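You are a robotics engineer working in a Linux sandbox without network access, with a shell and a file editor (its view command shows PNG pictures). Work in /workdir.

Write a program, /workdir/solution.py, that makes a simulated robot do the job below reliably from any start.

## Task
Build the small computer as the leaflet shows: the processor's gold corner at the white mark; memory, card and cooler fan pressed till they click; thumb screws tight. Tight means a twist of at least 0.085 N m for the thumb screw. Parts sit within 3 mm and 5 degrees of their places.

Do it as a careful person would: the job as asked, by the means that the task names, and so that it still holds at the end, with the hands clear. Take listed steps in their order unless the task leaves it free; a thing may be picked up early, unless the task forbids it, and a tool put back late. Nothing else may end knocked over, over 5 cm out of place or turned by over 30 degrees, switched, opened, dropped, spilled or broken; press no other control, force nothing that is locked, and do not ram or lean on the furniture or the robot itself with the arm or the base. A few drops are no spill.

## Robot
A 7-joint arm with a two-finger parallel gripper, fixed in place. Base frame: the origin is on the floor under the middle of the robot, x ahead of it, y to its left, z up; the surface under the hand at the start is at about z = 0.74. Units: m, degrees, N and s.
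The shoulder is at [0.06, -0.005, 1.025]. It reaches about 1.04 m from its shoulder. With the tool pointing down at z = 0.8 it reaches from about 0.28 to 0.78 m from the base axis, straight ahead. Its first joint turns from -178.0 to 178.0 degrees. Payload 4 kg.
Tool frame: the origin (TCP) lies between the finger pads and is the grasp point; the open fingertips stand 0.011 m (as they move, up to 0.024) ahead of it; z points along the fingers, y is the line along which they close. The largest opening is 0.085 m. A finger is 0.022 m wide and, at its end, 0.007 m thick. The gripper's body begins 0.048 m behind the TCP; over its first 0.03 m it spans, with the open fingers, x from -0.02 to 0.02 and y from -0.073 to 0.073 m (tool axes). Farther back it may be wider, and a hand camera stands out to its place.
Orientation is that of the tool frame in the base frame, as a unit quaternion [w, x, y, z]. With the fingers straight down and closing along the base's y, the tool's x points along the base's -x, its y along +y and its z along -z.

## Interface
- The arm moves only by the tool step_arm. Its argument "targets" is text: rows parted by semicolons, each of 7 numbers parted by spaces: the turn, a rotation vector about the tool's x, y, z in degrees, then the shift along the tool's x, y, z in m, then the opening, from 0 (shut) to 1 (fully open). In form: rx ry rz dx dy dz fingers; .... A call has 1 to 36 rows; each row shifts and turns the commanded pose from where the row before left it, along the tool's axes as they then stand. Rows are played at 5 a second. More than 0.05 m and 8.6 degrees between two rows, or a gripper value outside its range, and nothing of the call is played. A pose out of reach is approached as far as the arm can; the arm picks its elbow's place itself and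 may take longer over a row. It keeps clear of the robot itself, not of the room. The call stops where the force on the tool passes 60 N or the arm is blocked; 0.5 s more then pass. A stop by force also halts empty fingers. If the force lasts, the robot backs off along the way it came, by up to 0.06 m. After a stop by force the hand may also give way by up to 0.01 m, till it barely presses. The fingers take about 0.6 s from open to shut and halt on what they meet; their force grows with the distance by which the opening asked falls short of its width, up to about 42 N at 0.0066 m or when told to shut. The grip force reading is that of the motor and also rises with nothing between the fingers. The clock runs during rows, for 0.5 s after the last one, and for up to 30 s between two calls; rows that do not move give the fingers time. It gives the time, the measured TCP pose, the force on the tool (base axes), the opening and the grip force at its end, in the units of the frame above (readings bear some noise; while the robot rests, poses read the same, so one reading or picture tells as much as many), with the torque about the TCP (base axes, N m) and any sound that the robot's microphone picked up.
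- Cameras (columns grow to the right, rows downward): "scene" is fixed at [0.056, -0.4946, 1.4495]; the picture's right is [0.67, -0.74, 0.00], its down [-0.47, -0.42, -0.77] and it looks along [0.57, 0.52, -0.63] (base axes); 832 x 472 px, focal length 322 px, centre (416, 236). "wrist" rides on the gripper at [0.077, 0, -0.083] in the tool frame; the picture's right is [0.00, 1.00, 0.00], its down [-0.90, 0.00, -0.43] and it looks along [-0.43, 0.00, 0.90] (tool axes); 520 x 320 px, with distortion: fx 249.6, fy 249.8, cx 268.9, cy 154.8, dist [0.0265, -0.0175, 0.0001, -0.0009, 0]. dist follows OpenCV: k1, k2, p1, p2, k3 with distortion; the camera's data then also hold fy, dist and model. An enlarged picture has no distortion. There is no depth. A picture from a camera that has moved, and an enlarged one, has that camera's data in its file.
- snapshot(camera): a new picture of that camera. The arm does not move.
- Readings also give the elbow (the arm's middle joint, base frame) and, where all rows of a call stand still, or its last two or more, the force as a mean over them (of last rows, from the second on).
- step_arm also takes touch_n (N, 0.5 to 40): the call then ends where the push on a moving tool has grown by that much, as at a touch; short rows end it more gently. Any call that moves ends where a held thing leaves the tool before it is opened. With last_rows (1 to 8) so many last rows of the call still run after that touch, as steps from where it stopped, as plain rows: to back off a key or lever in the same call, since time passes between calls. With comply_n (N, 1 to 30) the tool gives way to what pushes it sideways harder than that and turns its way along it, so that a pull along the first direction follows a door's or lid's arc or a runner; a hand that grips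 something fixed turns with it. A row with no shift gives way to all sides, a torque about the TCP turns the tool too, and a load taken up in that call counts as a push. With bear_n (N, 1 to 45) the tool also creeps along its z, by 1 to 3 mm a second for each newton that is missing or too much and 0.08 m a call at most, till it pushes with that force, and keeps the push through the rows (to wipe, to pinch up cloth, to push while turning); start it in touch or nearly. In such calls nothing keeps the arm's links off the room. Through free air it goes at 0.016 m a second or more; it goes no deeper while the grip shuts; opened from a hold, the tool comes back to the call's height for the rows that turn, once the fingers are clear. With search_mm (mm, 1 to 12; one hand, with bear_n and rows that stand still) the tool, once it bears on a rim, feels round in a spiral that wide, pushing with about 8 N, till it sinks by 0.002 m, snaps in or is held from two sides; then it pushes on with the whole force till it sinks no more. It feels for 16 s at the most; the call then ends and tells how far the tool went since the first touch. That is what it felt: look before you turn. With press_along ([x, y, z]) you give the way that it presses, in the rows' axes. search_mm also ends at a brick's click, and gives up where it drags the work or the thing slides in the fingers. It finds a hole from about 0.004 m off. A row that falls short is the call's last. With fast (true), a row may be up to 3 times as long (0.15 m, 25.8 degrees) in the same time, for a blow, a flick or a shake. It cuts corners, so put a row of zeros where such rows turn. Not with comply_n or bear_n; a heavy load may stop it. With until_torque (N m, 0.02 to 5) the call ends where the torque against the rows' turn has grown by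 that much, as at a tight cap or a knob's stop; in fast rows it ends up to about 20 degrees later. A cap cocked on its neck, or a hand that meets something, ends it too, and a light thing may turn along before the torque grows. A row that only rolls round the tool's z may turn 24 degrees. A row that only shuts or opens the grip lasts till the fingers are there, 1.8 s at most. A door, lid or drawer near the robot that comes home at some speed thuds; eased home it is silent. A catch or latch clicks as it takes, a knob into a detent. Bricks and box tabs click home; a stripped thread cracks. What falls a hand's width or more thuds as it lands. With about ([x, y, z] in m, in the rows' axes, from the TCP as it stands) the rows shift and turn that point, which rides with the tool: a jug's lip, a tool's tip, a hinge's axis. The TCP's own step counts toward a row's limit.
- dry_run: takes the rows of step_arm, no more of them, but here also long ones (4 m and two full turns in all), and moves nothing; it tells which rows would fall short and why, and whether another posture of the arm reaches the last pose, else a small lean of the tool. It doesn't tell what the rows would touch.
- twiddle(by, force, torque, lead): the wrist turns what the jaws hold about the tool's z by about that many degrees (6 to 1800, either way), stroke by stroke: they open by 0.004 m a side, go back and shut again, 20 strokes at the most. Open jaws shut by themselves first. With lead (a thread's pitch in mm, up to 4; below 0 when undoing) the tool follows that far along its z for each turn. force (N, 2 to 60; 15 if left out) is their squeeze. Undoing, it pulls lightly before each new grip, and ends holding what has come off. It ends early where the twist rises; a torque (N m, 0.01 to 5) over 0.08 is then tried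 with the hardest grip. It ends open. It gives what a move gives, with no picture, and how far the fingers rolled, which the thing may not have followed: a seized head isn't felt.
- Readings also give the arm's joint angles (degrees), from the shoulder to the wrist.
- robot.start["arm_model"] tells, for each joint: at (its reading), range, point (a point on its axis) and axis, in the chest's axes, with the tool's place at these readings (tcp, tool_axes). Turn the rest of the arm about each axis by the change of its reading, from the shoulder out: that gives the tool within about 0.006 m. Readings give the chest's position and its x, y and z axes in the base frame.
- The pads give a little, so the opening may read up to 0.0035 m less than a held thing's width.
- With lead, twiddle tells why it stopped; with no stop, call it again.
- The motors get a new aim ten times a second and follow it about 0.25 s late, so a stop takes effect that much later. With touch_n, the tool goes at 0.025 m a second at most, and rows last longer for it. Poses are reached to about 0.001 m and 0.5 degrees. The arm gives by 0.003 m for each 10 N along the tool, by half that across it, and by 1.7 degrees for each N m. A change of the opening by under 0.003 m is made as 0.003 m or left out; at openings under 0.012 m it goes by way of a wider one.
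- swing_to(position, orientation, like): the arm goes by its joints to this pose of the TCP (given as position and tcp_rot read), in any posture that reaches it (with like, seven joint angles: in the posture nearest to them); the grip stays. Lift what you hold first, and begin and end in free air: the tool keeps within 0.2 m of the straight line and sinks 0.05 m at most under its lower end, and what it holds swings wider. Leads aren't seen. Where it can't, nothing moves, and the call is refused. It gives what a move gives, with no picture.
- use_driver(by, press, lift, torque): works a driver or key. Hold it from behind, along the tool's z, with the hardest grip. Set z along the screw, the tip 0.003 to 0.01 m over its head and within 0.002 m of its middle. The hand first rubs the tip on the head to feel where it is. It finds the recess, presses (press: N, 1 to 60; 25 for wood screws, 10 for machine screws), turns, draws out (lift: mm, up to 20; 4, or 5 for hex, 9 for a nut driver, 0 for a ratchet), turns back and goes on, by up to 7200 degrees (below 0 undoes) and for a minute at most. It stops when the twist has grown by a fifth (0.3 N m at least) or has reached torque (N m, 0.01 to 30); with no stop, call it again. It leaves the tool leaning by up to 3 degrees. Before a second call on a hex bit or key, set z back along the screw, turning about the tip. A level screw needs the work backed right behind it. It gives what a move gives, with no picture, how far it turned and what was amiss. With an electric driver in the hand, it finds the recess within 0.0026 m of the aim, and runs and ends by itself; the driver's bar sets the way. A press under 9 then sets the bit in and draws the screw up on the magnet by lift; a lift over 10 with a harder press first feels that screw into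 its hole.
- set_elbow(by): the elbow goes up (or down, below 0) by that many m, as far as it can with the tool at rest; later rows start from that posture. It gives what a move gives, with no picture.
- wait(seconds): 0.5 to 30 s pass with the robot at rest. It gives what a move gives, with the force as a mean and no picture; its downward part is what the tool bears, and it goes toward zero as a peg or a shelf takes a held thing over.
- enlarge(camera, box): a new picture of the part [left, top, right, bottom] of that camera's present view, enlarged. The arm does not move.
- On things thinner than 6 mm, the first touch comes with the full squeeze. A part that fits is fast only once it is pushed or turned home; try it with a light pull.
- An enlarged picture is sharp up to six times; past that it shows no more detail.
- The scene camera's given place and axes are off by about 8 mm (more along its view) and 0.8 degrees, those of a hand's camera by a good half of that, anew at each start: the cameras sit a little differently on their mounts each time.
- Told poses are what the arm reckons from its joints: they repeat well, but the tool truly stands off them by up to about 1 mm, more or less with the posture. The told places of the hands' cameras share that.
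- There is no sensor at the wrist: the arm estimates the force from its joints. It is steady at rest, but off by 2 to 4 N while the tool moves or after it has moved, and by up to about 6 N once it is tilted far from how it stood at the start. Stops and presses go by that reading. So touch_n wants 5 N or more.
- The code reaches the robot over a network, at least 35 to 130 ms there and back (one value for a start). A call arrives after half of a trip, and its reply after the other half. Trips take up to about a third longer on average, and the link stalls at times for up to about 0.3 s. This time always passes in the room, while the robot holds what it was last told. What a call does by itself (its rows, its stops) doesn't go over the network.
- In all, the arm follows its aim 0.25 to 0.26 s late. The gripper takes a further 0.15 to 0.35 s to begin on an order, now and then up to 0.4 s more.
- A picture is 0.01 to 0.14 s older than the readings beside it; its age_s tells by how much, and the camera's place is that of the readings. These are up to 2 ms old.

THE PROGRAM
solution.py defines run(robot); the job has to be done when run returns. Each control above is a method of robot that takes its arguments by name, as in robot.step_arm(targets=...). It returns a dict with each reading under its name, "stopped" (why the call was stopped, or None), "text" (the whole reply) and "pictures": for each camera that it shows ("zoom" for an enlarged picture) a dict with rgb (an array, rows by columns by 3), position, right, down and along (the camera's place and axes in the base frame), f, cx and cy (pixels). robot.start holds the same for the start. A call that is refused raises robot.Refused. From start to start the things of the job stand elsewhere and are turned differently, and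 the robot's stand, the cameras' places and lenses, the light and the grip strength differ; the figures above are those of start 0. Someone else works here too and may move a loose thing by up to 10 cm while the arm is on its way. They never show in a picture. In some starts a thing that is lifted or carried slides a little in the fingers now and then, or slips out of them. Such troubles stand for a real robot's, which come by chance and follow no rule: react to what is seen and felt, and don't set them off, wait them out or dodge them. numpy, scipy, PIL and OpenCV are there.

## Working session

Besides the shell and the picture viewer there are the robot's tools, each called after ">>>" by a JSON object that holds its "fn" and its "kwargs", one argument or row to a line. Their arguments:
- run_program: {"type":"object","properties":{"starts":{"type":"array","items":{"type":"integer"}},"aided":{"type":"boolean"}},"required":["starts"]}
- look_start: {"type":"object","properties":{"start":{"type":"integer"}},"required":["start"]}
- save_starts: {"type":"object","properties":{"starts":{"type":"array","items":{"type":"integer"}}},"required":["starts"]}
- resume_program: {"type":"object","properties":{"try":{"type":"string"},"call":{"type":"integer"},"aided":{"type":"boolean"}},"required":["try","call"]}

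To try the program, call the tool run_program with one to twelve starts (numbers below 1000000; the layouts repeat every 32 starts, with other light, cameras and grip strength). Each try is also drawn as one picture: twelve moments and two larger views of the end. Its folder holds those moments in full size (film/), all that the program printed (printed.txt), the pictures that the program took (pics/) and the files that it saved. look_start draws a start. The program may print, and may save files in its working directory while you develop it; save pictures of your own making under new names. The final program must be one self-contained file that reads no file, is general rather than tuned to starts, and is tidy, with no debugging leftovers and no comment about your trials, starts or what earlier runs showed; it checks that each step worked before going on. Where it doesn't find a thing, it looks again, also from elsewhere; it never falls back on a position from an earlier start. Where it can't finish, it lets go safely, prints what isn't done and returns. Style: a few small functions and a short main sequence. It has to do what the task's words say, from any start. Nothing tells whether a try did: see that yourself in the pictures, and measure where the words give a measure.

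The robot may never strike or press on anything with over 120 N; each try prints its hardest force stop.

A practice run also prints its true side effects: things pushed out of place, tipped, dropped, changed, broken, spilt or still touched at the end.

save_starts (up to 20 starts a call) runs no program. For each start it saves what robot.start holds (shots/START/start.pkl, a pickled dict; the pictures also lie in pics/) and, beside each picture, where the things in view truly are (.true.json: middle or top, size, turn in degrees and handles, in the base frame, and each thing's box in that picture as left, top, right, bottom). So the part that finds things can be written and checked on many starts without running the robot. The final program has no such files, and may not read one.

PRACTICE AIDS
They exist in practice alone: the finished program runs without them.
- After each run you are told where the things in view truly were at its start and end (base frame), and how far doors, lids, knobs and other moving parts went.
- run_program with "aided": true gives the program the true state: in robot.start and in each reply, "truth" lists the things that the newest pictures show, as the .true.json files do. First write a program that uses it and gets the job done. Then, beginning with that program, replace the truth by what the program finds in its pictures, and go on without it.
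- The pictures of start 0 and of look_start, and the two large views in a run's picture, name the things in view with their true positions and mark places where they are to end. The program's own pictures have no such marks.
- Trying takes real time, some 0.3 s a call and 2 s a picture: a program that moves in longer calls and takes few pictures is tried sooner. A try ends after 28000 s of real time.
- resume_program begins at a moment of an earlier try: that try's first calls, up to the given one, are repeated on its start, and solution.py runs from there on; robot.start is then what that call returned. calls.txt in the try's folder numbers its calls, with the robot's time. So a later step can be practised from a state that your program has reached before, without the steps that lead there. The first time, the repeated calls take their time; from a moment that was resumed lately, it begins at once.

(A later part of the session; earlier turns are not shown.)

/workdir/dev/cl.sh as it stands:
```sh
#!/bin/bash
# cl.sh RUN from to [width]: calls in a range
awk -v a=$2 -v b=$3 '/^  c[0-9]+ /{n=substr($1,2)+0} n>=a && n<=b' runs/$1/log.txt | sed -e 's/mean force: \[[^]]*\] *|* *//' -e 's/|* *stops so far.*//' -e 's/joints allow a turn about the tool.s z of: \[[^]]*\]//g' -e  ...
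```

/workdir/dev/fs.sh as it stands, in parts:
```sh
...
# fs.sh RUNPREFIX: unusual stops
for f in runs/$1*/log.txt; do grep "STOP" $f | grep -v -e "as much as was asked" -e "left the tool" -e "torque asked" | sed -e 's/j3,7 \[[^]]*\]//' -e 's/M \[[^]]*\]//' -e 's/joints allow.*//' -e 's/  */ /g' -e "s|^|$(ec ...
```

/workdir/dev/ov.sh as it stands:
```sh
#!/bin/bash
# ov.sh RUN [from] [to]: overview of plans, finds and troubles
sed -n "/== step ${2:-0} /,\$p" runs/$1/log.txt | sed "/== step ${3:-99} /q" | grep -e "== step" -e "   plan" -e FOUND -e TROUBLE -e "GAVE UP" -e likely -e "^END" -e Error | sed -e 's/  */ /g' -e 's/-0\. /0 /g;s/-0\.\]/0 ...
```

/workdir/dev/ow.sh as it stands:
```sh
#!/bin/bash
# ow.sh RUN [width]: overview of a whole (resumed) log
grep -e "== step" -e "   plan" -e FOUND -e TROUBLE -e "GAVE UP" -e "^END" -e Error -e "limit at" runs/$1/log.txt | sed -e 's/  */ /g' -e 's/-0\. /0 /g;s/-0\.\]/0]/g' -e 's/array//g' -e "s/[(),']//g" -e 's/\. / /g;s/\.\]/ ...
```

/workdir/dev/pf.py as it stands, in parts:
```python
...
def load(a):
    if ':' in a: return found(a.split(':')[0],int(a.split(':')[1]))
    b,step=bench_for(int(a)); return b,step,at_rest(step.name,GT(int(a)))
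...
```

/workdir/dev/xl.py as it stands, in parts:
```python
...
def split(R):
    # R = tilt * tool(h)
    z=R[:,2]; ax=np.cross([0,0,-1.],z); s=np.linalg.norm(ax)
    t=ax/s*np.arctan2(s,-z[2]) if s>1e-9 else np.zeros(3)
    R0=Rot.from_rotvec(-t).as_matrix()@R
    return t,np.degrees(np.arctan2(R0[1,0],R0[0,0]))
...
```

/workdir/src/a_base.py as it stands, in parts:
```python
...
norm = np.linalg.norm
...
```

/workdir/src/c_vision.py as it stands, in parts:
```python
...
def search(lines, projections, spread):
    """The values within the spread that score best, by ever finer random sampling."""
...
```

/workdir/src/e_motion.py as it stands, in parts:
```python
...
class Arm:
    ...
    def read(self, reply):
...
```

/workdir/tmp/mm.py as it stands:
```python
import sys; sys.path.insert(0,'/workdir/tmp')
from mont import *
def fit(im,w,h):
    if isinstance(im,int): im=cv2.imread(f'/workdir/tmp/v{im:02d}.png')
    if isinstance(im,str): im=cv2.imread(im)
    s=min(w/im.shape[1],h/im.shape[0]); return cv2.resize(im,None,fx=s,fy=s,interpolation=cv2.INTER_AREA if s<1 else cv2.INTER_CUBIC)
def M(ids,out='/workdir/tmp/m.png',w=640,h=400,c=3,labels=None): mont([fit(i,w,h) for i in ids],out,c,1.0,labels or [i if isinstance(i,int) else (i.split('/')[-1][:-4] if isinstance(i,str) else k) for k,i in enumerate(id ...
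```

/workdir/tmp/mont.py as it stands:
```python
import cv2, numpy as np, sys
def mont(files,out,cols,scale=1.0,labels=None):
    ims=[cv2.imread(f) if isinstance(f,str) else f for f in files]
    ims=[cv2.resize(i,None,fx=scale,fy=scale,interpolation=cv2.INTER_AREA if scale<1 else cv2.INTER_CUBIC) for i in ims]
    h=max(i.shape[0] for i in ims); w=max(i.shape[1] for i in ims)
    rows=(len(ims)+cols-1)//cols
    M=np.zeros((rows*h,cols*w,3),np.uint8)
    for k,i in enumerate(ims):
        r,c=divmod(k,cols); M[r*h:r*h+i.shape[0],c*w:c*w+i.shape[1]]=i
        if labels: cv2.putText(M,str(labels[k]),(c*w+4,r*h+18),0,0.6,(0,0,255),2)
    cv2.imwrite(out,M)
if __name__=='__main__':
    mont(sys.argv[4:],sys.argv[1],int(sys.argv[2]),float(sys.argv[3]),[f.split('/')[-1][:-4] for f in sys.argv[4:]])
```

```bash
cd /workdir && for s in 64 66 71 74 77 79 82; do echo "$s: $(dev/ow.sh 040_start$s 175 | sed -n '/step 3/,$p' | awk '/TROUBLE practice/{printf " | drop"; next} /TROUBLE/{printf " [%s]", substr($0,16,60); next} /FOUND/{match($0,/tilt [0-9]+ [0-9]+/); printf " F(%s)", substr($0,RSTART+5,RLENGTH-5); next} / plan/{printf " %s", substr($2,1,5)}')"; done | cut -c1-900
```

```text
64:  mainb | drop F(7 7) mainb | drop F(6 6) mainb | drop F(6 6) mainb | drop F(32 33) TABLE F(0 0) mainb mainb [it slipped out of the fingers call 325] F(0 0) mainb
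66:  mainb | drop F(6 6) mainb | drop F(0 0) TABLE F(0 0) mainb | drop F(0 1) mainb | drop F(180 180) NONE F(180 179) NONE F(180 180) NONE F(180 179) NONE F(180 180) NONE F(180 180) TABLE F(180 179) TABLE F(0 0) mainb mainb
71:  mainb | drop F(7 7) TABLE F(0 0) mainb | drop F(5 5) TABLE F(0 0) mainb | drop F(0 1) mainb | drop F(2 3) mainb mainb
74:  mainb | drop F(6 7) mainb | drop F(179 180) TABLE F(180 178) TABLE F(0 1) mainb | drop F(0 1) mainb | drop F(180 180) TABLE F(180 179) TABLE F(0 0) mainb mainb
77:  mainb | drop F(180 179) TABLE [it slipped out of the fingers call 174] F(180 179) TABLE F(0 0) mainb | drop F(0 0) mainb | drop F(0 0) mainb [it slipped out of the fingers call 308] F(0 0) mainb | drop F(33 33) mainb [the fingers did not close on it call 371] F(33 33) mainb mainb
79:  mainb [it slipped out of the fingers call 135] F(0 0) mainb | drop F(6 7) mainb | drop F(11 12) mainb | drop F(23 23) mainb | drop F(12 12) mainb mainb
82:  mainb | drop F(0 0) TABLE F(0 1) mainb | drop F(0 0) mainb | drop F(0 1) mainb | drop F(0 1) mainb mainb
```

```bash
cd /workdir && dev/cl.sh 040_start68 517 522 170 | head -14; echo; dev/cl.sh 040_start68 226 249 150 | head -40; echo; dev/cl.sh 040_start82 163 170 170 | head -12; dev/ow.sh 040_start66 150 | grep -A1 -B1 NONE | head -14
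```

```text
 c518 1245s go<travel<look_round 11 [ 575.4 219. 1045.5] F [-1.6 -0.7 -0.2] w 85.1 g 0.1 
 share 0.46
 FOUND 12 processor [ 140. -131. -6.] up [0 0 -1.] m 0.7 ('true off' array([-0.6 0.9 -0.1]) 'tilt' 180 180 'yaw' 73.0 72)
 plan ('TABLE' array([-1.  0  0.3])) hold [-18.65 0. -18.83] [ 0.71 0 0.71] lean 45 60 [37.6 3.8 0. 49.6] cost 91
 c520 1262s go<travel<approach 35 [499.5 145.7 845. ] F [-3.0 0.9 -1.3] w 69.2 g 0.0 
 fit#215 approach d [ 0.54 0.2 0.19 0 0 -0.23] m 0.18
TROUBLE Trouble('it is not where it was') call 521
 c522 1264s grip<let_go 3 [499.5 145.7 845.1] F [-3.0 1.1 -1.3] w 74.5 g 0.1 

 c227 496s go<travel<look_round 13 [ 233.5 270.1 1044.4] F [-0.6 -1.4 0.3] w 85.1 g 0.0 
 c229 499s go<travel<look_round 11 [ 230.4 463.6 1044.5] F [-0.4 -0.8 1.0] w 85.1 g 0.0 
 c231 502s go<travel<look_round 11 [ 408.2 395.9 1045.3] F [-1.5 -0.7 0.8] w 85.1 g 0.0 
 share 0.42
 FOUND 3 processor [-105. -125. -6.] up [0 0. 1.] m 0.73 ('true off' array([-0.8 0.1 -0.3]) 'tilt' 0 0 'yaw' -67.0 -67)
 plan ('TABLE' array([0. 0. 1.])) hold [-1.69 -2.2 25.9 ] [ 0.02 -0.04 -1. ] lean 2 2 [35.89 10. 6.39 47.89] cost 49
 c233 516s go<travel<approach 15 [340.1 360.5 845. ] F [-1.2 -0.2 -0.3] w 68.4 g 0.0 
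 fit#113 approach d [ 0.34 -0.36 -0.06 0 0. 0.01] m 0.78
 c235 518s go<move<approach 4 [338.5 359.2 800.1] F [-1.0 -0.3 1.7] w 48.5 g 0.1 
 c236 520s go<take 10 t8 [338.5 358. 769.8] F [-1.0 -0.5 2.6] w 48.5 g 0.1 
 c237 522s go<move<align 3 [337.3 358.5 766.4] F [0.4 -0.5 0.9] w 48.5 g 0.0 
 c238 523s go<move<align 3 [337.5 358.3 766.4] F [-0.3 -0.7 1.4] w 48.5 g 0.0 
 c239 524s go<move<align 3 [337.7 358.4 765.3] F [-0.1 0.5 -0.2] w 48.5 g 0.1 
 c240 525s go<move<align 3 [338.5 357.5 765.4] F [-0.4 0.3 0.0] w 48.5 g 0.1 
 c241 526s go<move<align 3 [337.6 358.1 766.5] F [0.0 -1.1 0.6] w 48.5 g 0.0 
felt [-0.29 -0.09 -0.61 0.19 0.11 0.04]
 c242 528s grip<take 3 [338. 358.4 767.9] F [-1.8 -1.5 2.3] w 27.2 g 0.0 
 c243 530s shift<take 8 t20 [338.2 358.5 791.3] F [-1.2 -0.4 1.5] w 27.2 g 0.0 
 c244 535s go<travel<put_down 19 [508.9 149.8 806.5] F [4.8 1.5 16.7] w 28.3 g 1.4 
UNWIND [19.8 39.4 2.8 98.6 -3.5 42.9 -42.9]
 c245 538s go<unwind<travel 9 [ 507.7 150.3 1035.6] F [-0.8 0.5 0.7] w 28.3 g 0.0 
 c246 541s swing_to 1 [ 371.2 251.4 1100.6] F [-0.1 0.0 -0.6] w 28.3 g 0.1 
 c247 545s go<move<travel 20 [506.9 150.4 806.2] F [5.1 1.0 19.5] w 27.6 g 6.7 
TROUBLE Trouble('the arm did not get where it should') call 247
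 c248 548s go<let_go 9 [496.5 143.9 815.2] F [-2.7 -2.0 19.2] w 28.3 g 2.2 
 c249 549s shift<set_down<let_go 24 t7 [496.4 144.1 815.6] F [-0.6 0.2 5.0] w 27.9 g 0.9 STOP stopped in row 3: TOUCH

 c163 329s go<take 11 t8 [259.2 368.3 767.4] F [0.7 1.6 0.4] w 50.4 g 0.0 
 c164 330s go<move<align 3 [259.9 369.2 764.5] F [0.9 2.4 -0.6] w 50.4 g 0.0 
 c165 331s go<move<align 3 [260.1 369.4 763.2] F [1.0 2.1 -0.7] w 50.4 g 0.1 
 c166 332s go<move<align 3 [259.2 369.9 764.4] F [0.6 0.3 -1.8] w 50.4 g 0.0 
 c167 334s go<move<align 3 [259.9 368.8 764.1] F [0.5 1.0 -1.5] w 50.4 g 0.0 
felt [-0.1 0.49 -0.26 0.35 0.17 0.3 ]
 c168 335s grip<take 3 [259.7 368.4 765.8] F [0.2 -0.3 -0.3] w 29.2 g 13.0 STOP stopped in row 2: the force on the tool passed its limit at 60 N (the readings are from af
 c169 337s shift<take 8 t20 [260.4 369.1 791.2] F [-0.3 -2.3 -4.8] w 29.2 g 18.1 
 c170 341s go<travel<put_down 16 [181.8 504. 794.5] F [-1.3 1.9 -0.6] w 29.2 g 17.7 
 FOUND 5 processor [122 -75 3] up [ 0.01 0 -1 ] m 0.73 true off [-0.1 0.3 -0.8] tilt 180 180 yaw 40.0 -140
 plan NONE
 FOUND 6 processor [123 -68 2] up [ 0.01 -0.01 -1 ] m 0.75 true off [-0.7 -0.2 -0.5] tilt 180 179 yaw 37.0 -143
 plan NONE
 FOUND 7 processor [121 -66 3] up [ 0 -0.01 -1 ] m 0.82 true off [-0.4 -0.7 -0.7] tilt 180 180 yaw 31.0 -149
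 plan NONE
 FOUND 8 processor [128 -70 3] up [ 0.01 -0.01 -1 ] m 0.75 true off [-0.7 -0.6 -0.9] tilt 180 179 yaw 34.0 -146
 plan NONE
 FOUND 9 processor [120 -69 2] up [0 0 -1] m 0.76 true off [ 0.1 -0.5 -0.5] tilt 180 180 yaw 32.0 -148
 plan NONE
 FOUND 10 processor [119 -63 3] up [ 0.01 0.01 -1 ] m 0.78 true off [ 0.1 0.1 -1 ] tilt 180 180 yaw 18.0 -162
```

```bash
cd /workdir && grep -c "" /dev/null; for f in runs/03[1347]_*/log.txt runs/040*/log.txt; do grep -H "  lot .* None" $f; done | sed 's/runs.//;s/.log.txt//' | tr '\n' ';' | cut -c1-1200; python - <<'E'
exec(open('/workdir/tmp/mm.py').read())
M(['/workdir/runs/040_start68/fits/215.jpg',cv2.imread('/workdir/runs/040_start68/found12.jpg')[:,:520]],w=700,h=430,c=2)
E
```

```text
0
```

View /workdir/tmp/m.png

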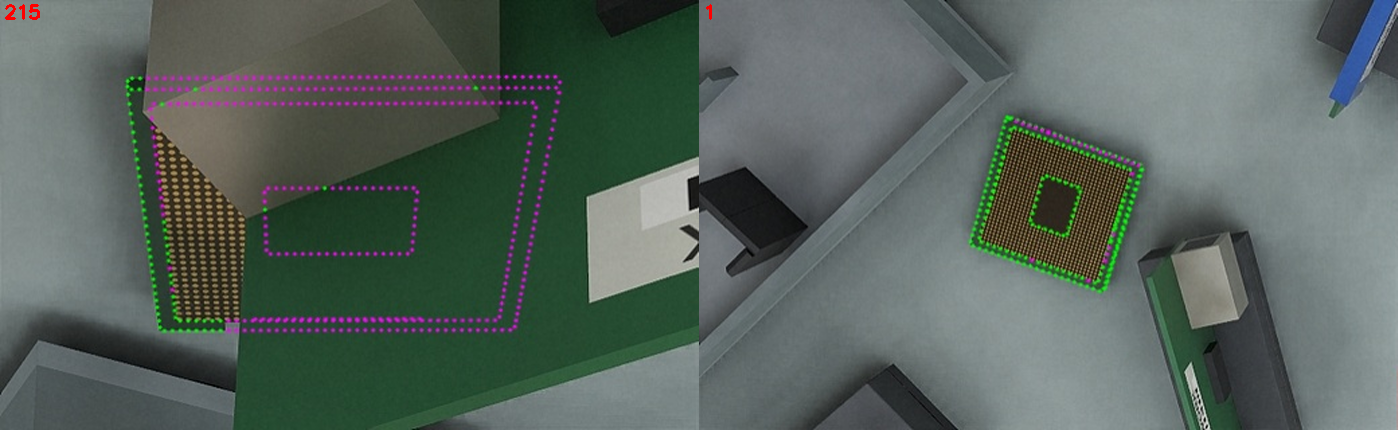

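```bash
cd /workdir && cat src/c_vision.py src/d_detect.py
```

```text
# ---------------------------------------------------------------- measuring in pictures

def camera_pose(data):
    pose = frame(*1000 * np.array(data["position"]))
    pose[:3, :3] = Rotation.from_matrix(np.c_[data["right"], data["down"], data["along"]]).as_matrix()
    return pose


class Picture:
    """An undistorted picture, with the camera's pose as told and as corrected by its mount."""

    def __init__(self, data, mount, blockers=()):
        self.rgb = data["rgb"].astype(np.float32)
        self.focal, self.centre = data["f"], np.array([data["cx"], data["cy"]]) - 0.5
        self.told = camera_pose(data)
        self.pose, self.blockers = self.told @ mount, list(blockers)

    def pixels(self, points):
        """Where points, given in the camera's frame, appear."""
        return self.centre + self.focal * points[..., :2] / np.maximum(points[..., 2:], 1.0)

    def rays(self, pixels):
        return np.c_[(pixels - self.centre) / self.focal, np.ones(len(pixels))]

    def inside(self, pixels, margin):
        return ((pixels > margin) & (pixels < np.array(self.rgb.shape[1::-1]) - 1 - margin)).all(-1)


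def sampled(image, pixels):
    pixels = pixels.astype(np.float32)
    return cv2.remap(image, pixels[..., 0], pixels[..., 1], cv2.INTER_LINEAR, borderMode=cv2.BORDER_REPLICATE)


def plain_view(camera, radius):
    """An empty picture from this camera pose that just takes in a ball round the origin."""
    return Picture(dict(rgb=np.zeros((400, 400, 3)), f=190 * norm(camera[:3, 3]) / radius, cx=200, cy=200, position=camera[:3, 3] / 1000,
                        right=camera[:3, 0], down=camera[:3, 1], along=camera[:3, 2]), frame())


def shading(normals):
    return 0.7 + 0.3 * normals[..., 2:]


def trace(things, camera, rays):
    """Depth, shaded colour and normal of what each ray meets first among (solids, pose) pairs."""
    depth, colour, normal = np.full(len(rays), np.inf), np.tile(TABLE, (len(rays), 1)), np.zeros((len(rays), 3))
    for solids, pose in things:
        eye = inv(pose) @ camera
        along = rays @ eye[:3, :3].T
        for solid in solids:
            slope = along @ solid.normals.T + 1e-12
            reach = (solid.limits - solid.normals @ eye[:3, 3]) / slope
            entries = np.where(slope < 0, reach, -np.inf)
            entry = entries.max(1)
            hit = (entry > 0) & (entry < depth) & (entry < np.where(slope > 0, reach, np.inf).min(1))
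            depth[hit] = entry[hit]
            normal[hit] = solid.normals[entries[hit].argmax(1)] @ pose[:3, :3].T
            colour[hit] = solid.colour * shading(normal[hit])
    return depth, colour, normal


Outline = namedtuple("Outline", "picture points across contrast")


def outline(picture, solids, pose, around=(), spacing=7.0):
    """Points on the edges that a part shows, with the direction and colour step across each."""
    view = inv(picture.pose) @ pose
    starts, ends = (np.concatenate([getattr(s, end) for s in solids]) for end in ("starts", "ends"))
    span = picture.pixels(moved(view, ends)) - picture.pixels(moved(view, starts))
    length = norm(span, axis=1) + 1e-6
    count = np.minimum(np.diff(np.floor(np.cumsum(np.r_[0, length]) / spacing)), 150).astype(int)
    edge = np.repeat(np.arange(len(count)), count)
    share = (np.arange(len(edge)) - np.repeat(np.cumsum(count) - count, count) + 0.5) / count[edge]
    points = starts[edge] + (ends - starts)[edge] * share[:, None]
    across = (span[:, ::-1] * [1, -1] / length[:, None])[edge]
    seen = moved(view, points)
    pixels = picture.pixels(seen)
    things = [(solids, pose), *around]
    keep = np.flatnonzero(picture.inside(pixels, 4))
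    keep = keep[trace(things + picture.blockers, picture.pose, picture.rays(pixels[keep]))[0] > seen[keep, 2] - 0.2]
    (_, left, facing), (_, right, other) = (
        trace(things, picture.pose, picture.rays(pixels[keep] + side * across[keep])) for side in (-1.2, 1.2))
    step = np.log(right / left)
    shows = (norm(step, axis=1) > 0.1) | (norm(facing - other, axis=1) > 0.7)
    contrast = (right - left) / (norm(right - left, axis=1)[:, None] + 1e-6) * (norm(step, axis=1) > 0.75)[:, None]
    return Outline(picture, points[keep][shows], across[keep][shows], contrast[shows])


def edge_strength(step, contrast):
    """How strong a colour step is; where the model foretells its sign, only that sign counts."""
    return np.where(contrast.any(-1), np.maximum((step * contrast).sum(-1), 0), norm(step, axis=-1))


def edge_scores(line, pixels, blur):
    """For each row of candidate pixels, the summed evidence that the outline lies there."""
    image = line.picture.rgb
    smooth = cv2.GaussianBlur(image, (0, 0), blur)
    ahead, behind = (sampled(smooth, pixels + side * blur * line.across) for side in (1, -1))
    strength = edge_strength(ahead - behind, line.contrast.astype(np.float32)) / ((ahead + behind).mean(-1) + 40)
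    return (strength / (strength + 0.12)).sum(1)


def edge_gaps(line, pixels, reach):
    """How far across the outline the best edge near each point lies, and how much it counts."""
    steps = np.arange(-np.ceil(2 * reach) - 1.5, np.ceil(2 * reach) + 2)
    smooth = cv2.GaussianBlur(line.picture.rgb, (0, 0), 0.7)
    path = pixels[:, None] + steps[:, None] * line.across[:, None]
    profile = np.mean([sampled(smooth, path + k * line.across[:, None, ::-1] * [1, -1]) for k in (-1.5, 0, 1.5)], 0)
    strength = edge_strength(np.diff(profile, axis=1), line.contrast[:, None])
    before, middle, after = strength[:, :-2], strength[:, 1:-1], strength[:, 2:]
    gaps = steps[1:-2] + 0.5 + 0.5 * (before - after) / np.minimum(before - 2 * middle + after, -1e-6)
    clear = middle / (profile[:, 1:-2].mean(-1) + 40)
    weight = (middle > before) * (middle >= after) * clear ** 2 / (clear ** 2 + 0.03 ** 2) * np.exp(-(gaps / reach) ** 2)
    best = (np.arange(len(pixels)), weight.argmax(1))
    return np.where(weight[best] > 0, gaps[best], 0), weight[best]


def rates(project, values):
    """The change of projected pixels for each of the values."""
    here = project(values)
    return np.stack([(project(values + 0.01 * unit) - here) / 0.01 for unit in np.eye(len(values))], -1)


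def refine(lines, projections, spread, reaches=(3, 2, 1.5, 1.2, 1.2)):
    """Values, with the prior spread given, that bring the outlines onto edges; and the share that matches."""
    values = np.zeros(len(spread))
    for reach in reaches:
        matrix = np.diag(1 / np.maximum(spread, 1e-4) ** 2)
        pull, weights = -matrix @ values, []
        for line, project in zip(lines, projections):
            gaps, weight = edge_gaps(line, project(values), reach)
            rate = np.einsum("nij,ni->nj", rates(project, values), line.across)
            matrix += rate.T @ (rate * weight[:, None])
            pull += rate.T @ (gaps * weight)
            weights.append(weight)
        values = values + np.linalg.solve(matrix, pull)
    return values, np.mean(np.concatenate(weights))


def search(lines, projections, spread):
    """The values within the spread that score best, by ever finer random sampling."""
    zero, random = np.zeros(len(spread)), np.random.default_rng(0)
    linear = [(project(zero), rates(project, zero)) for project in projections]
    swing = max(np.sqrt(((rate * spread) ** 2).sum((1, 2)).mean()) for _, rate in linear)
    best, scale = zero[None], 1.0
    while scale == 1.0 or scale * swing > 3:
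        count = 1500 if scale == 1.0 else 500
        tries = np.r_[best, best[random.integers(len(best), size=count)]
                      + random.uniform(-1, 1, (count, len(spread))) * spread * scale]
        tries = np.clip(tries, -1.3 * spread, 1.3 * spread)
        scores = 0
        for line, (pixels, rate) in zip(lines, linear):
            few = slice(None, None, 1 + len(pixels) // 300)
            thin = Outline(line.picture, *(part[few] for part in line[1:]))
            scores += few.step * edge_scores(thin, pixels[few] + np.einsum("nij,kj->kni", rate[few], tries),
                                             max(1.0, scale * swing / 10))
        best, scale = tries[np.argsort(-scores)[:12]], scale / 2.5
    return best[0]


def fit(pictures, solids, pose, spread, around=(), pivot=None):
    """The pose of a part near the given one, and the share of its edges that the pictures confirm.

    The spread tells how far off the pose may be along and about the axes of the pivot, by default level ones.
    """
    if pivot is None:
        pivot = frame(*extent(solids, pose).mean(0), rz=yaw_of(pose))
    spread, inner = np.array(spread, float), inv(pivot) @ pose
    solids = placed(solids, inner)
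    for stage in ("wide", "narrow", "fine"):
        lines = [line for line in (outline(p, solids, pivot, around) for p in pictures) if len(line.points) > 8]
        if not lines:
            return pose, 0.0
        projections = [lambda values, line=line, view=inv(line.picture.pose) @ pivot:
                       line.picture.pixels(moved(view @ frame(*values), line.points)) for line in lines]
        if stage == "fine":
            values, match = refine(lines, projections, np.minimum(spread, 1.0))
        else:
            values = search(lines, projections, spread if stage == "wide" else spread / 5)
        pivot = pivot @ frame(*values)
    return pivot @ inner, match


def refit(pictures, solids, pose, around=()):
    """Like fit, for a thing on the table that is about where it was unless the pictures clearly show it pushed away."""
    near, far = (fit(pictures, solids, pose, spread, around) for spread in ([2, 2, 1, 0, 0, 0.5], [30, 30, 0.5, 0, 0, 15]))
    return far if far[1] > max(near[1] + 0.1, 0.5) else near


def calibrate(sightings, mount):
    """Where the camera truly sits on the hand, from (picture, solids, pose, fixed) sightings of one thing and the pads."""
    marks = []
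    for picture, solids, pose, fixed in sightings:
        points = outline(picture, solids, pose, spacing=40).points
        marks.append((picture, points, picture.pixels(moved(inv(picture.pose) @ pose, points)), pose if fixed is None else fixed))
    loose = [k for k, sighting in enumerate(sightings) if sighting[3] is None]

    def misses(values):
        camera, shifts = mount @ frame(*values[:6]), values[12:].reshape(-1, 6)
        poses = {k: marks[loose[0]][3] @ frame(*values[6:12]) @ frame(*shift) for k, shift in zip(loose, shifts)}
        errors = [(picture.pixels(moved(inv(picture.told @ camera) @ poses.get(k, pose), points)) - pixels).ravel()
                  * 5 / np.sqrt(len(points)) for k, (picture, points, pixels, pose) in enumerate(marks)]
        level = (marks[loose[0]][3] @ frame(*values[6:12]))[:2, 2] / 0.001
        return np.concatenate([*errors, (shifts / [0.3, 0.3, 0.3, 0.05, 0.05, 0.05]).ravel(), level])

    return mount @ frame(*least_squares(misses, np.zeros(12 + 6 * len(loose)), loss="soft_l1").x[:6])


# ---------------------------------------------------------------- finding things on the table

CELL, LEVEL = 2.5, 6.0


def tone(rgb):
    """Colours in a scale where hue counts more than brightness."""
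    logs = np.log(np.asarray(rgb, np.float32) + 20)
    return logs - 0.5 * logs.mean(-1, keepdims=True)


def pixel_grid(low, high, count):
    return np.stack(np.meshgrid(*np.linspace(low, high, count).T), -1).reshape(-1, 2)


def top_outline(solids):
    """Some 150 points on the edges that a thing shows from above, and the direction across each."""
    line = outline(plain_view(frame(z=2e4, rx=180), np.abs(corners(solids)).max()), solids, frame(), spacing=3)
    few = np.linspace(0, len(line.points) - 1, 150).astype(int)
    return line.points[few], np.degrees(np.arctan2(-line.across[few, 1], line.across[few, 0]))


def edge_field(image):
    """At every other pixel, the doubled direction across an edge, as a vector that is the longer the clearer the edge."""
    dx, dy = (cv2.Sobel(image, -1, *order)[..., :3] for order in ((1, 0), (0, 1)))
    field = cv2.GaussianBlur(np.dstack([part @ np.ones(3, np.float32) for part in (dx * dx - dy * dy, 2 * dx * dy)]), (0, 0), 0.7)[::2, ::2]
    return field / (norm(field, axis=2, keepdims=True) + 0.5)


class Chart:
    """The edges that several pictures show over a rectangle of the table, height by height."""

    def __init__(self, pictures, origin, size):
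        self.pictures, self.origin, self.layers = pictures, origin, {}
        self.columns, self.rows = (int(side / CELL) for side in size)
        self.images = []
        for picture in pictures:
            size = picture.rgb.shape[1::-1]
            hidden = trace(picture.blockers, picture.pose, picture.rays(pixel_grid([0, 0], size, 80)))[0] < np.inf
            clear = cv2.erode(1 - hidden.reshape(80, 80).astype(np.float32), None, borderValue=0)
            self.images.append(np.dstack([np.log(cv2.GaussianBlur(picture.rgb, (0, 0), 0.6) + 30), cv2.resize(clear, size)]))

    def layer(self, level):
        """For each of twelve directions, how well the pictures agree on an edge at this height."""
        if level not in self.layers:
            total, seen = 0, 0.3
            for picture, image in zip(self.pictures, self.images):
                view = inv(picture.pose) @ self.origin @ frame(z=level * LEVEL)
                lens = np.c_[np.diag([picture.focal] * 2 + [0])[:, :2], [*picture.centre, 1]]
                flat = cv2.warpPerspective(image, lens @ (view[:3, [0, 1, 3]] * [CELL / 2, CELL / 2, 1]),
                                           (2 * self.columns, 2 * self.rows), flags=cv2.INTER_LINEAR | cv2.WARP_INVERSE_MAP)
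                weight = flat[::2, ::2, 3:] ** 4
                total, seen = total + weight * edge_field(flat), seen + weight
            turn = np.radians(30 * np.arange(12))
            self.layers[level] = np.moveaxis(total / seen @ [np.cos(turn), np.sin(turn)] * 100, 2, 0).astype(np.int16)
        return self.layers[level]

    def candidates(self, solids, taken, count):
        """The likeliest poses of a thing, away from the (solids, pose) pairs already taken."""
        points, across = top_outline(solids)
        radius, levels = norm(points[:, :2], axis=1).max(), np.round(points[:, 2] / LEVEL).astype(int)
        rim = int(radius / CELL) + 2
        cells = np.stack(np.meshgrid(np.arange(self.columns), np.arange(self.rows), [0]), -1).reshape(-1, 3) * CELL
        free = np.ones((self.rows, self.columns), np.uint8)
        for other, pose in taken:
            cv2.fillConvexPoly(free, np.round(footprint(other, inv(self.origin) @ pose) / CELL).astype(np.int32), 0)
        layers = {level: np.pad(self.layer(level) * free, ((0, 0), (rim, rim), (rim, rim))) for level in set(levels)}
        yaws = np.linspace(0, 360, 4 * int(max(radius, 40) / 2.5), endpoint=False)
        scores = np.zeros((len(yaws), self.rows, self.columns), np.int16)
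        for score, yaw in zip(scores, yaws):
            spots = np.round(moved(frame(rz=yaw), points)[:, :2] / CELL).astype(int) + rim
            for (x, y), level, direction in zip(spots, levels, np.round((across + yaw) / 15).astype(int) % 12):
                score += layers[level][direction, y:y + self.rows, x:x + self.columns]
        best = scores.max(0)
        peaks = np.flatnonzero(best == cv2.dilate(best, np.ones((9, 9))))
        return [self.origin @ frame(*cells[k], rz=yaws[scores.reshape(len(yaws), -1)[:, k].argmax()])
                for k in peaks[np.argsort(-best.flat[peaks])[:count]]]


def colour_errors(picture, solids, poses):
    """How ill each of a thing's possible poses explains the colours at the spots where these poses differ."""
    extent = np.concatenate([picture.pixels(corners(solids, inv(picture.pose) @ pose)) for pose in poses])
    pixels = pixel_grid(extent.min(0), extent.max(0), 110)
    traces = [trace([(solids, pose)], picture.pose, picture.rays(pixels)) for pose in poses]
    nearest = np.min([depth for depth, _, _ in traces], 0)
    keep = picture.inside(pixels, 1) & (nearest < trace(picture.blockers, picture.pose, picture.rays(pixels))[0])
    telling = norm(np.ptp([tone(colour[keep]) for _, colour, _ in traces], axis=0), axis=1) > 0.25
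    if telling.sum() < 30:
        return np.ones(len(poses))
    seen = tone(sampled(cv2.GaussianBlur(picture.rgb, (0, 0), 1.0), pixels[None, keep])[0])
    misses = [seen - tone(colour[keep]) for _, colour, _ in traces]
    light = np.median(np.mean(misses, 0)[~telling], 0) if (~telling).sum() > 100 else 0
    return np.array([np.minimum(((miss[telling] - light) ** 2).sum(1), 1).mean() for miss in misses])
```

```bash
cd /workdir && export OMP_NUM_THREADS=1; grep "  lot " runs/040_start68/log.txt | cut -c1-80; grep "confirm" runs/040_start68/log.txt | sed 's/.* m //;s/ cpu.*//' | tr '\n' ' ' | cut -c1-300; cat > dev/sq.py <<'E'
# survey quality of aided runs: lots that are off
import glob,re,pickle,sys,numpy as np
NAMES={'mainboard':'small mainboard','power unit':'slim power unit','memory':'blue memory module','thumb screw':'thumb screw','cooler fan':'cooler fan','processor':'new processor','cage':'twin drive cage','drive':'small hard drive','card':'network card','heatsink':'small heatsink','case fan':'white case fan'}
n=0
for f in sorted(glob.glob('/workdir/runs/0*/log.txt')):
    run=f.split('/')[-2]
    if int(run[:3])<int(sys.argv[1]): continue
    try: T=pickle.load(open(f[:-7]+'truth.pkl','rb'))
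    except Exception: continue
    t=open(f).read(); m=re.search(r'== step 0 \S+ after call (\d+)',t)
    if not m or not T: continue
    c=int(m.group(1)); n+=1
    for name,v in re.findall(r'  lot ([a-z ]+) (\[.*\]|None)',t):
        P=[1000*np.array(x['centre'][:2]) for k in T if k<=c for x in T[k] if x['name']==NAMES[name]]
        if v=='None': print(run,name,'None'); continue
        q=np.array([float(x) for x in v[1:-1].split()]); e=min(np.linalg.norm(p-q[:2]) for p in P)
        if e>22: print(run,name,q,'off %.0f'%e)
print(n,'surveys')
E
python dev/sq.py 28 | cut -c1-120 | head -30
```

```text
  lot mainboard [332.25 619.47 -26.81]
  lot power unit [713.85 277.52 -44.71]
  lot memory [597.89  58.44 156.11]
  lot thumb screw [406.7  261.09 132.06]
  lot cooler fan [155.99 556.49 110.58]
  lot processor [298.58 345.52 -67.83]
  lot cage [794.99 219.8  -64.18]
  lot drive [822.34  90.69 -76.58]
  lot card [217.81 455.23 103.55]
  lot heatsink [219.61 459.4   13.65]
  lot case fan [724.21   9.26 -59.13]
0.76 0.93 0.74 0.77 0.95 0.65 0.76 0.79 0.63 0.85 0.71 
037_start46 card [  50.54  526.44 -131.97] off 465
040_start68 card [217.81 455.23 103.55] off 417
52 surveys
```

```bash
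cd /workdir && python - <<'E'
import glob,re,numpy as np
R=[];odd=[]
for f in sorted(glob.glob('/workdir/runs/0[34]*/log.txt'))+sorted(glob.glob('/workdir/runs/028*/log.txt')):
    t=open(f).read()
    if '  lot ' not in t: continue
    m=[float(x) for x in re.findall(r'confirm d \[.*\] m ([\d.]+)',t[:t.index('  lot ')])]
    (R if len(m)==11 else odd).append(m if len(m)==11 else (f.split('/')[-2],m))
R=np.array(R); print(len(R)); print(R.min(0)); print(np.median(R,0)); print(np.sort(R[:,8])[:8])
for o in odd[:14]: print(*o)
E
ls runs/040_start68/pics | head -3; ls runs/040_start68/pics | wc -l; cat dev/sv.py | head -20 | cut -c1-200
```

```text
11
[0.64 0.77 0.74 0.76 0.76 0.65 0.67 0.73 0.63 0.73 0.64]
[0.72 0.87 0.85 0.8  0.87 0.67 0.71 0.78 0.83 0.8  0.71]
[0.63 0.77 0.81 0.82 0.82 0.83 0.83 0.83]
031_start11 [0.71, 0.91, 0.89, 0.81, 0.94, 0.7, 0.7, 0.77, 0.54, 0.79, 0.81, 0.65]
031_start14 [0.57, 0.11, 0.83, 0.79, 0.8, 0.75, 0.57, 0.21, 0.63, 0.67, 0.7, 0.7, 0.6, 0.23]
031_start16 [0.67, 0.87, 0.88, 0.85, 0.81, 0.64, 0.69, 0.78, 0.53, 0.8, 0.81, 0.71]
031_start17 [0.7, 0.85, 0.89, 0.81, 0.84, 0.65, 0.73, 0.75, 0.5, 0.82, 0.77, 0.69]
031_start18 [0.59, 0.31, 0.81, 0.75, 0.77, 0.81, 0.62, 0.61, 0.33, 0.66, 0.5, 0.74, 0.79, 0.53, 0.22, 0.53, 0.22, 0.2, 0.23, 0.22, 0.29, 0.4, 0.32]
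031_start3 [0.64, 0.87, 0.82, 0.78, 0.72, 0.61, 0.2, 0.62, 0.66, 0.77, 0.72, 0.76]
031_start7 [0.6, 0.31, 0.79, 0.68, 0.79, 0.69, 0.6, 0.18, 0.6, 0.37, 0.67, 0.73, 0.68, 0.59, 0.21]
032_start13 [0.68, 0.87, 0.83, 0.83, 0.94, 0.66, 0.7, 0.7, 0.81, 0.81, 0.22, 0.63]
032_start16 [0.67, 0.88, 0.87, 0.85, 0.83, 0.65, 0.69, 0.78, 0.52, 0.8, 0.82, 0.66]
033_start1 [0.68, 0.84, 0.87, 0.84, 0.81, 0.66, 0.7, 0.75, 0.44, 0.53, 0.82, 0.66, 0.8]
033_start15 [0.63, 0.9, 0.84, 0.86, 0.8, 0.62, 0.32, 0.69, 0.69, 0.81, 0.8, 0.62]
033_start19 [0.65, 0.82, 0.81, 0.65, 0.78, 0.49, 0.25, 0.62, 0.69, 0.5, 0.52, 0.7, 0.67, 0.49, 0.25, 0.15, 0.2, 0.12, 0.11, 0.16, 0.07, 0.69]
033_start5 [0.67, 0.86, 0.82, 0.78, 0.84, 0.55, 0.27, 0.71, 0.73, 0.77, 0.76, 0.75]
033_start6 [0.65, 0.84, 0.8, 0.81, 0.86, 0.61, 0.25, 0.56, 0.32, 0.67, 0.79, 0.78, 0.68]
000_scene.json
000_scene.png
000_wrist.json
530
import pickle,sys,glob
for f in ('a_base','b_models','c_vision','e_motion','f_bench','g_steps'): exec(open(f'/workdir/src/{f}.py').read())
sys.path.insert(0,'/workdir/tmp'); from mm import M
np.set_printoptions(suppress=True,linewidth=200)
def load(path):
    out,truth=pickle.load(open(path,'rb'))
    for o in out:
        for p in o['pics']: p['rgb']=cv2.imdecode(p['rgb'],1)
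    T={}
    for t in truth:
        L=T.setdefault(t['name'],[])
        if not any(norm(np.array(t['centre'])-u['centre'])<.005 for u in L): L.append(t)
    return out,T
exec(open('/workdir/src/d_detect.py').read())
NAMES={'mainboard':'small mainboard','power unit':'slim power unit','memory':'blue memory module','thumb screw':'thumb screw','cooler fan':'cooler fan','processor':'new processor','cage':'twin drive c
def lot_truth(T,n):
    L=T[NAMES[n]]; c=1000*np.mean([t['centre'] for t in L],0)
    return frame(c[0],c[1],740,rz=L[0]['yaw'])@frame(*{'cage':(0,16.5),'card':(-6.6,0)}.get(n,(0,0)))
def lot_solids(n): 
    l=LOTS[n]; return l.stand+[s for seat in l.seats for s in placed(l.solids,seat)]
```

```bash
cd /workdir && cat > dev/mg.py <<'E'
# smallest matches per use and part
import glob,re,sys,collections,numpy as np
D=collections.defaultdict(list)
for f in sorted(glob.glob('/workdir/runs/0*/log.txt')):
    run=f.split('/')[-2]
    if int(run[:3])<int(sys.argv[1]): continue
    step='-'; grp=[]; last=None; trouble=False
    for l in open(f):
        if l.startswith('== step'): step=l.split()[3][:5]; trouble=False
        if l.startswith('TROUBLE') or 'SEARCH' in l: trouble=True
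        m=re.match(r'   fit#\d+ (\w+)\*? d .* m ([\d.]+)',l)
        who=m and m.group(1)
        if grp and who!=last:
            D[last,gstep].append(max(grp)); grp=[]
        if m and not trouble and who!='confirm': grp.append(float(m.group(2))); gstep=step
        last=who
for who in sorted({k[0] for k in D}):
    print(who,' | '.join('%s %s'%(k[1],' '.join('%.0f'%(100*x) for x in sorted(v)[:3]+[np.median(v)])) for k,v in D.items() if k[0]==who))
E
python dev/mg.py 31 | cut -c1-330
```

```text
approach mainb 66 69 70 78 | thumb 64 66 67 73 | proce 64 64 64 68 | heats 2 72 74 83 | coole 80 80 83 86 | card 67 72 74 84 | memor 50 71 78 89 | power 74 75 75 84 | cage 81 82 84 88 | case 68 76 77 89 | drive 52 62 64 88
calibrate_camera - 59 60 61 72
check mainb 66 69 69 75 | thumb 68 69 71 78 | proce 84 84 84 88 | heats 86 87 87 90 | coole 70 70 71 76 | card 60 61 66 70 | memor 57 58 60 77 | cage 79 84 86 90 | case 66 75 83 94 | drive 49 52 52 72 | power 76 81 82 84
find_case - 27 30 55 65
inspect mainb 74 74 75 78 | thumb 54 57 60 84 | proce 63 63 63 68 | heats 85 85 86 89 | coole 71 71 72 93 | card 1 74 74 82 | memor 29 30 31 89 | power 67 70 74 84 | cage 69 69 69 80 | case 67 67 68 74 | drive 71 71 74 82
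measure_held mainb 59 62 64 70 | thumb 37 40 41 64 | proce 67 68 70 76 | heats 74 76 77 81 | coole 48 52 55 76 | card 43 54 58 66 | memor 58 62 62 73 | cage 85 87 87 89 | case 57 66 69 79 | drive 54 57 65 83 | power 75 77 78 81
measure_host mainb 0 0 64 75 | thumb 57 60 61 70 | proce 68 70 72 77 | heats 67 68 69 78 | coole 61 61 63 70 | card 58 59 59 67 | memor 61 62 62 72 | cage 58 61 61 64 | case 51 55 60 69 | drive 55 56 56 72 | power 49 56 57 69
sight_pads - 63 64 65 71
survey - 63 67 67 78
```

```bash
cd /workdir && for f in runs/03[1-9]*/log.txt; do awk -v f=$f '/^== step/{s=$3 $4} / inspect d/{ if (s ~ /memory/) {m=$(NF-2); n++; if(n%2==1) a=m; else if (a<0.45 && m<0.45) print f, s, a, m, $1}}' $f; done | head; grep -A22 "== step 8" runs/037_start44/log.txt | grep -e fit -e TROU | cut -c1-100 | head -5
```

```text
runs/037_start45/log.txt 7memory 0.31 0.25 fit#248
runs/037_start45/log.txt 7memory 0.37 0.28 fit#256
runs/037_start45/log.txt 7memory 0.3 0.26 fit#264
runs/037_start45/log.txt 7memory 0.29 0.24 fit#272
runs/037_start49/log.txt 8memory 0.43 0.35 fit#299
runs/037_start49/log.txt 8memory 0.43 0.35 fit#304
   fit#299 inspect d [ 0.02 -0.02 -0.    0.   -0.   -0.08] m 0.88 cpu 0.2
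   fit#300 inspect d [-0.05  0.28  0.    0.    0.   -0.18] m 0.31 cpu 0.2
   fit#301 approach d [-0.11 -1.34 -0.02  0.    0.   -0.02] m 0.91 cpu 0.1
TROUBLE Slipped('practice') call 654
   fit#302 find_case_again d [-0.57  0.26 -0.09 -0.   -0.   -0.03] m 0.67 cpu 0.6
```

```bash
cd /workdir && dev/ov.sh 037_start45 6 8 150 | head -24; python - <<'E'
exec(open('/workdir/tmp/mm.py').read())
M(['/workdir/runs/037_start45/fits/248.jpg','/workdir/runs/037_start49/fits/299.jpg'],w=640,h=400,c=2)
E
```

```text
== step 6 card after call 253 cpu 97
 plan mainboard hold [0 0 57.84] [0 0 -1] lean 2 0 [1.5 15 0 13.5] cost 5 cpu 0.7
TROUBLE Slippedpractice call 264
 likely 3 1.49
 FOUND 2 card [184 -113 20] up [-0.88 -0.48 -0.04] m 0.53 true off [-0.5 0.1 -0.7] tilt 92 92 yaw -69.0 -69
 plan TABLE [-1 0 0] hold [-16.2 34 19.5] [1 0 0] lean 29 0 [15 8 0 27] cost 115 cpu 1.9
TROUBLE Troubleit does not come up as it should call 301
 likely 2 1.16
 FOUND 3 card [192 -112 19] up [-0.68 -0.33 -0.66] m 0.64 true off [-0.4 -0.1 -0.9] tilt 131 131 yaw -144.0 -144
 plan TABLE [-1 0 0] hold [-12.11 0.83 21.59] [0.98 0 0.19] lean 38 11 [48.81 10 1.61 51.81] cost 129 cpu 1.9
TROUBLE Slippedit slipped out of the fingers call 333
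 likely 2 1.13
 FOUND 4 card [190 -106 10] up [-0.53 0 -0.85] m 0.6 true off [-1.5 -0.3 -1 ] tilt 148 148 yaw -164.0 -164
 plan TABLE [-1 0 0] hold [-10.82 11.51 -16.87] [0.48 -0.09 0.87] lean 6 61 [5.23 10 3.87 17.23] cost 155 cpu 1.7
 likely 2 1.47
 FOUND 5 card [-222 -26 -4] up [-0.99 0.13 -0.01] m 0.49 true off [-1.1 -1.1 0 ] tilt 90 91 yaw 68.0 73
 plan STAND [0 1 0] hold [-16.28 5.64 24 ] [0.71 -0.71 0 ] lean 37 45 [48 6 0 60] cost 113 cpu 1.8
 likely 1 0.76
 FOUND 6 card [102 -173 43] up [0 1 0] m 0.79 true off [-0.6 0.3 -0.9] tilt 90 90 yaw -86.0 -85
 plan TABLE [1 0 0] hold [25.79 43.87 19.5 ] [-0.71 -0.71 0 ] lean 45 45 [15 11 0 27] cost 77 cpu 1.8
 likely 1 1.94
 FOUND 7 card [-400 -117 -1] up [1 0 -0.01] m 0.8 true off [-0.7 -0.7 0.1] tilt 90 91 yaw -97.0 -109
 plan STAND [0 0 1] hold [28.67 34 29.24] [-0.71 0 -0.71] lean 45 45 [20 8 0 32] cost 77 cpu 2.1
 likely 2 0.91
```

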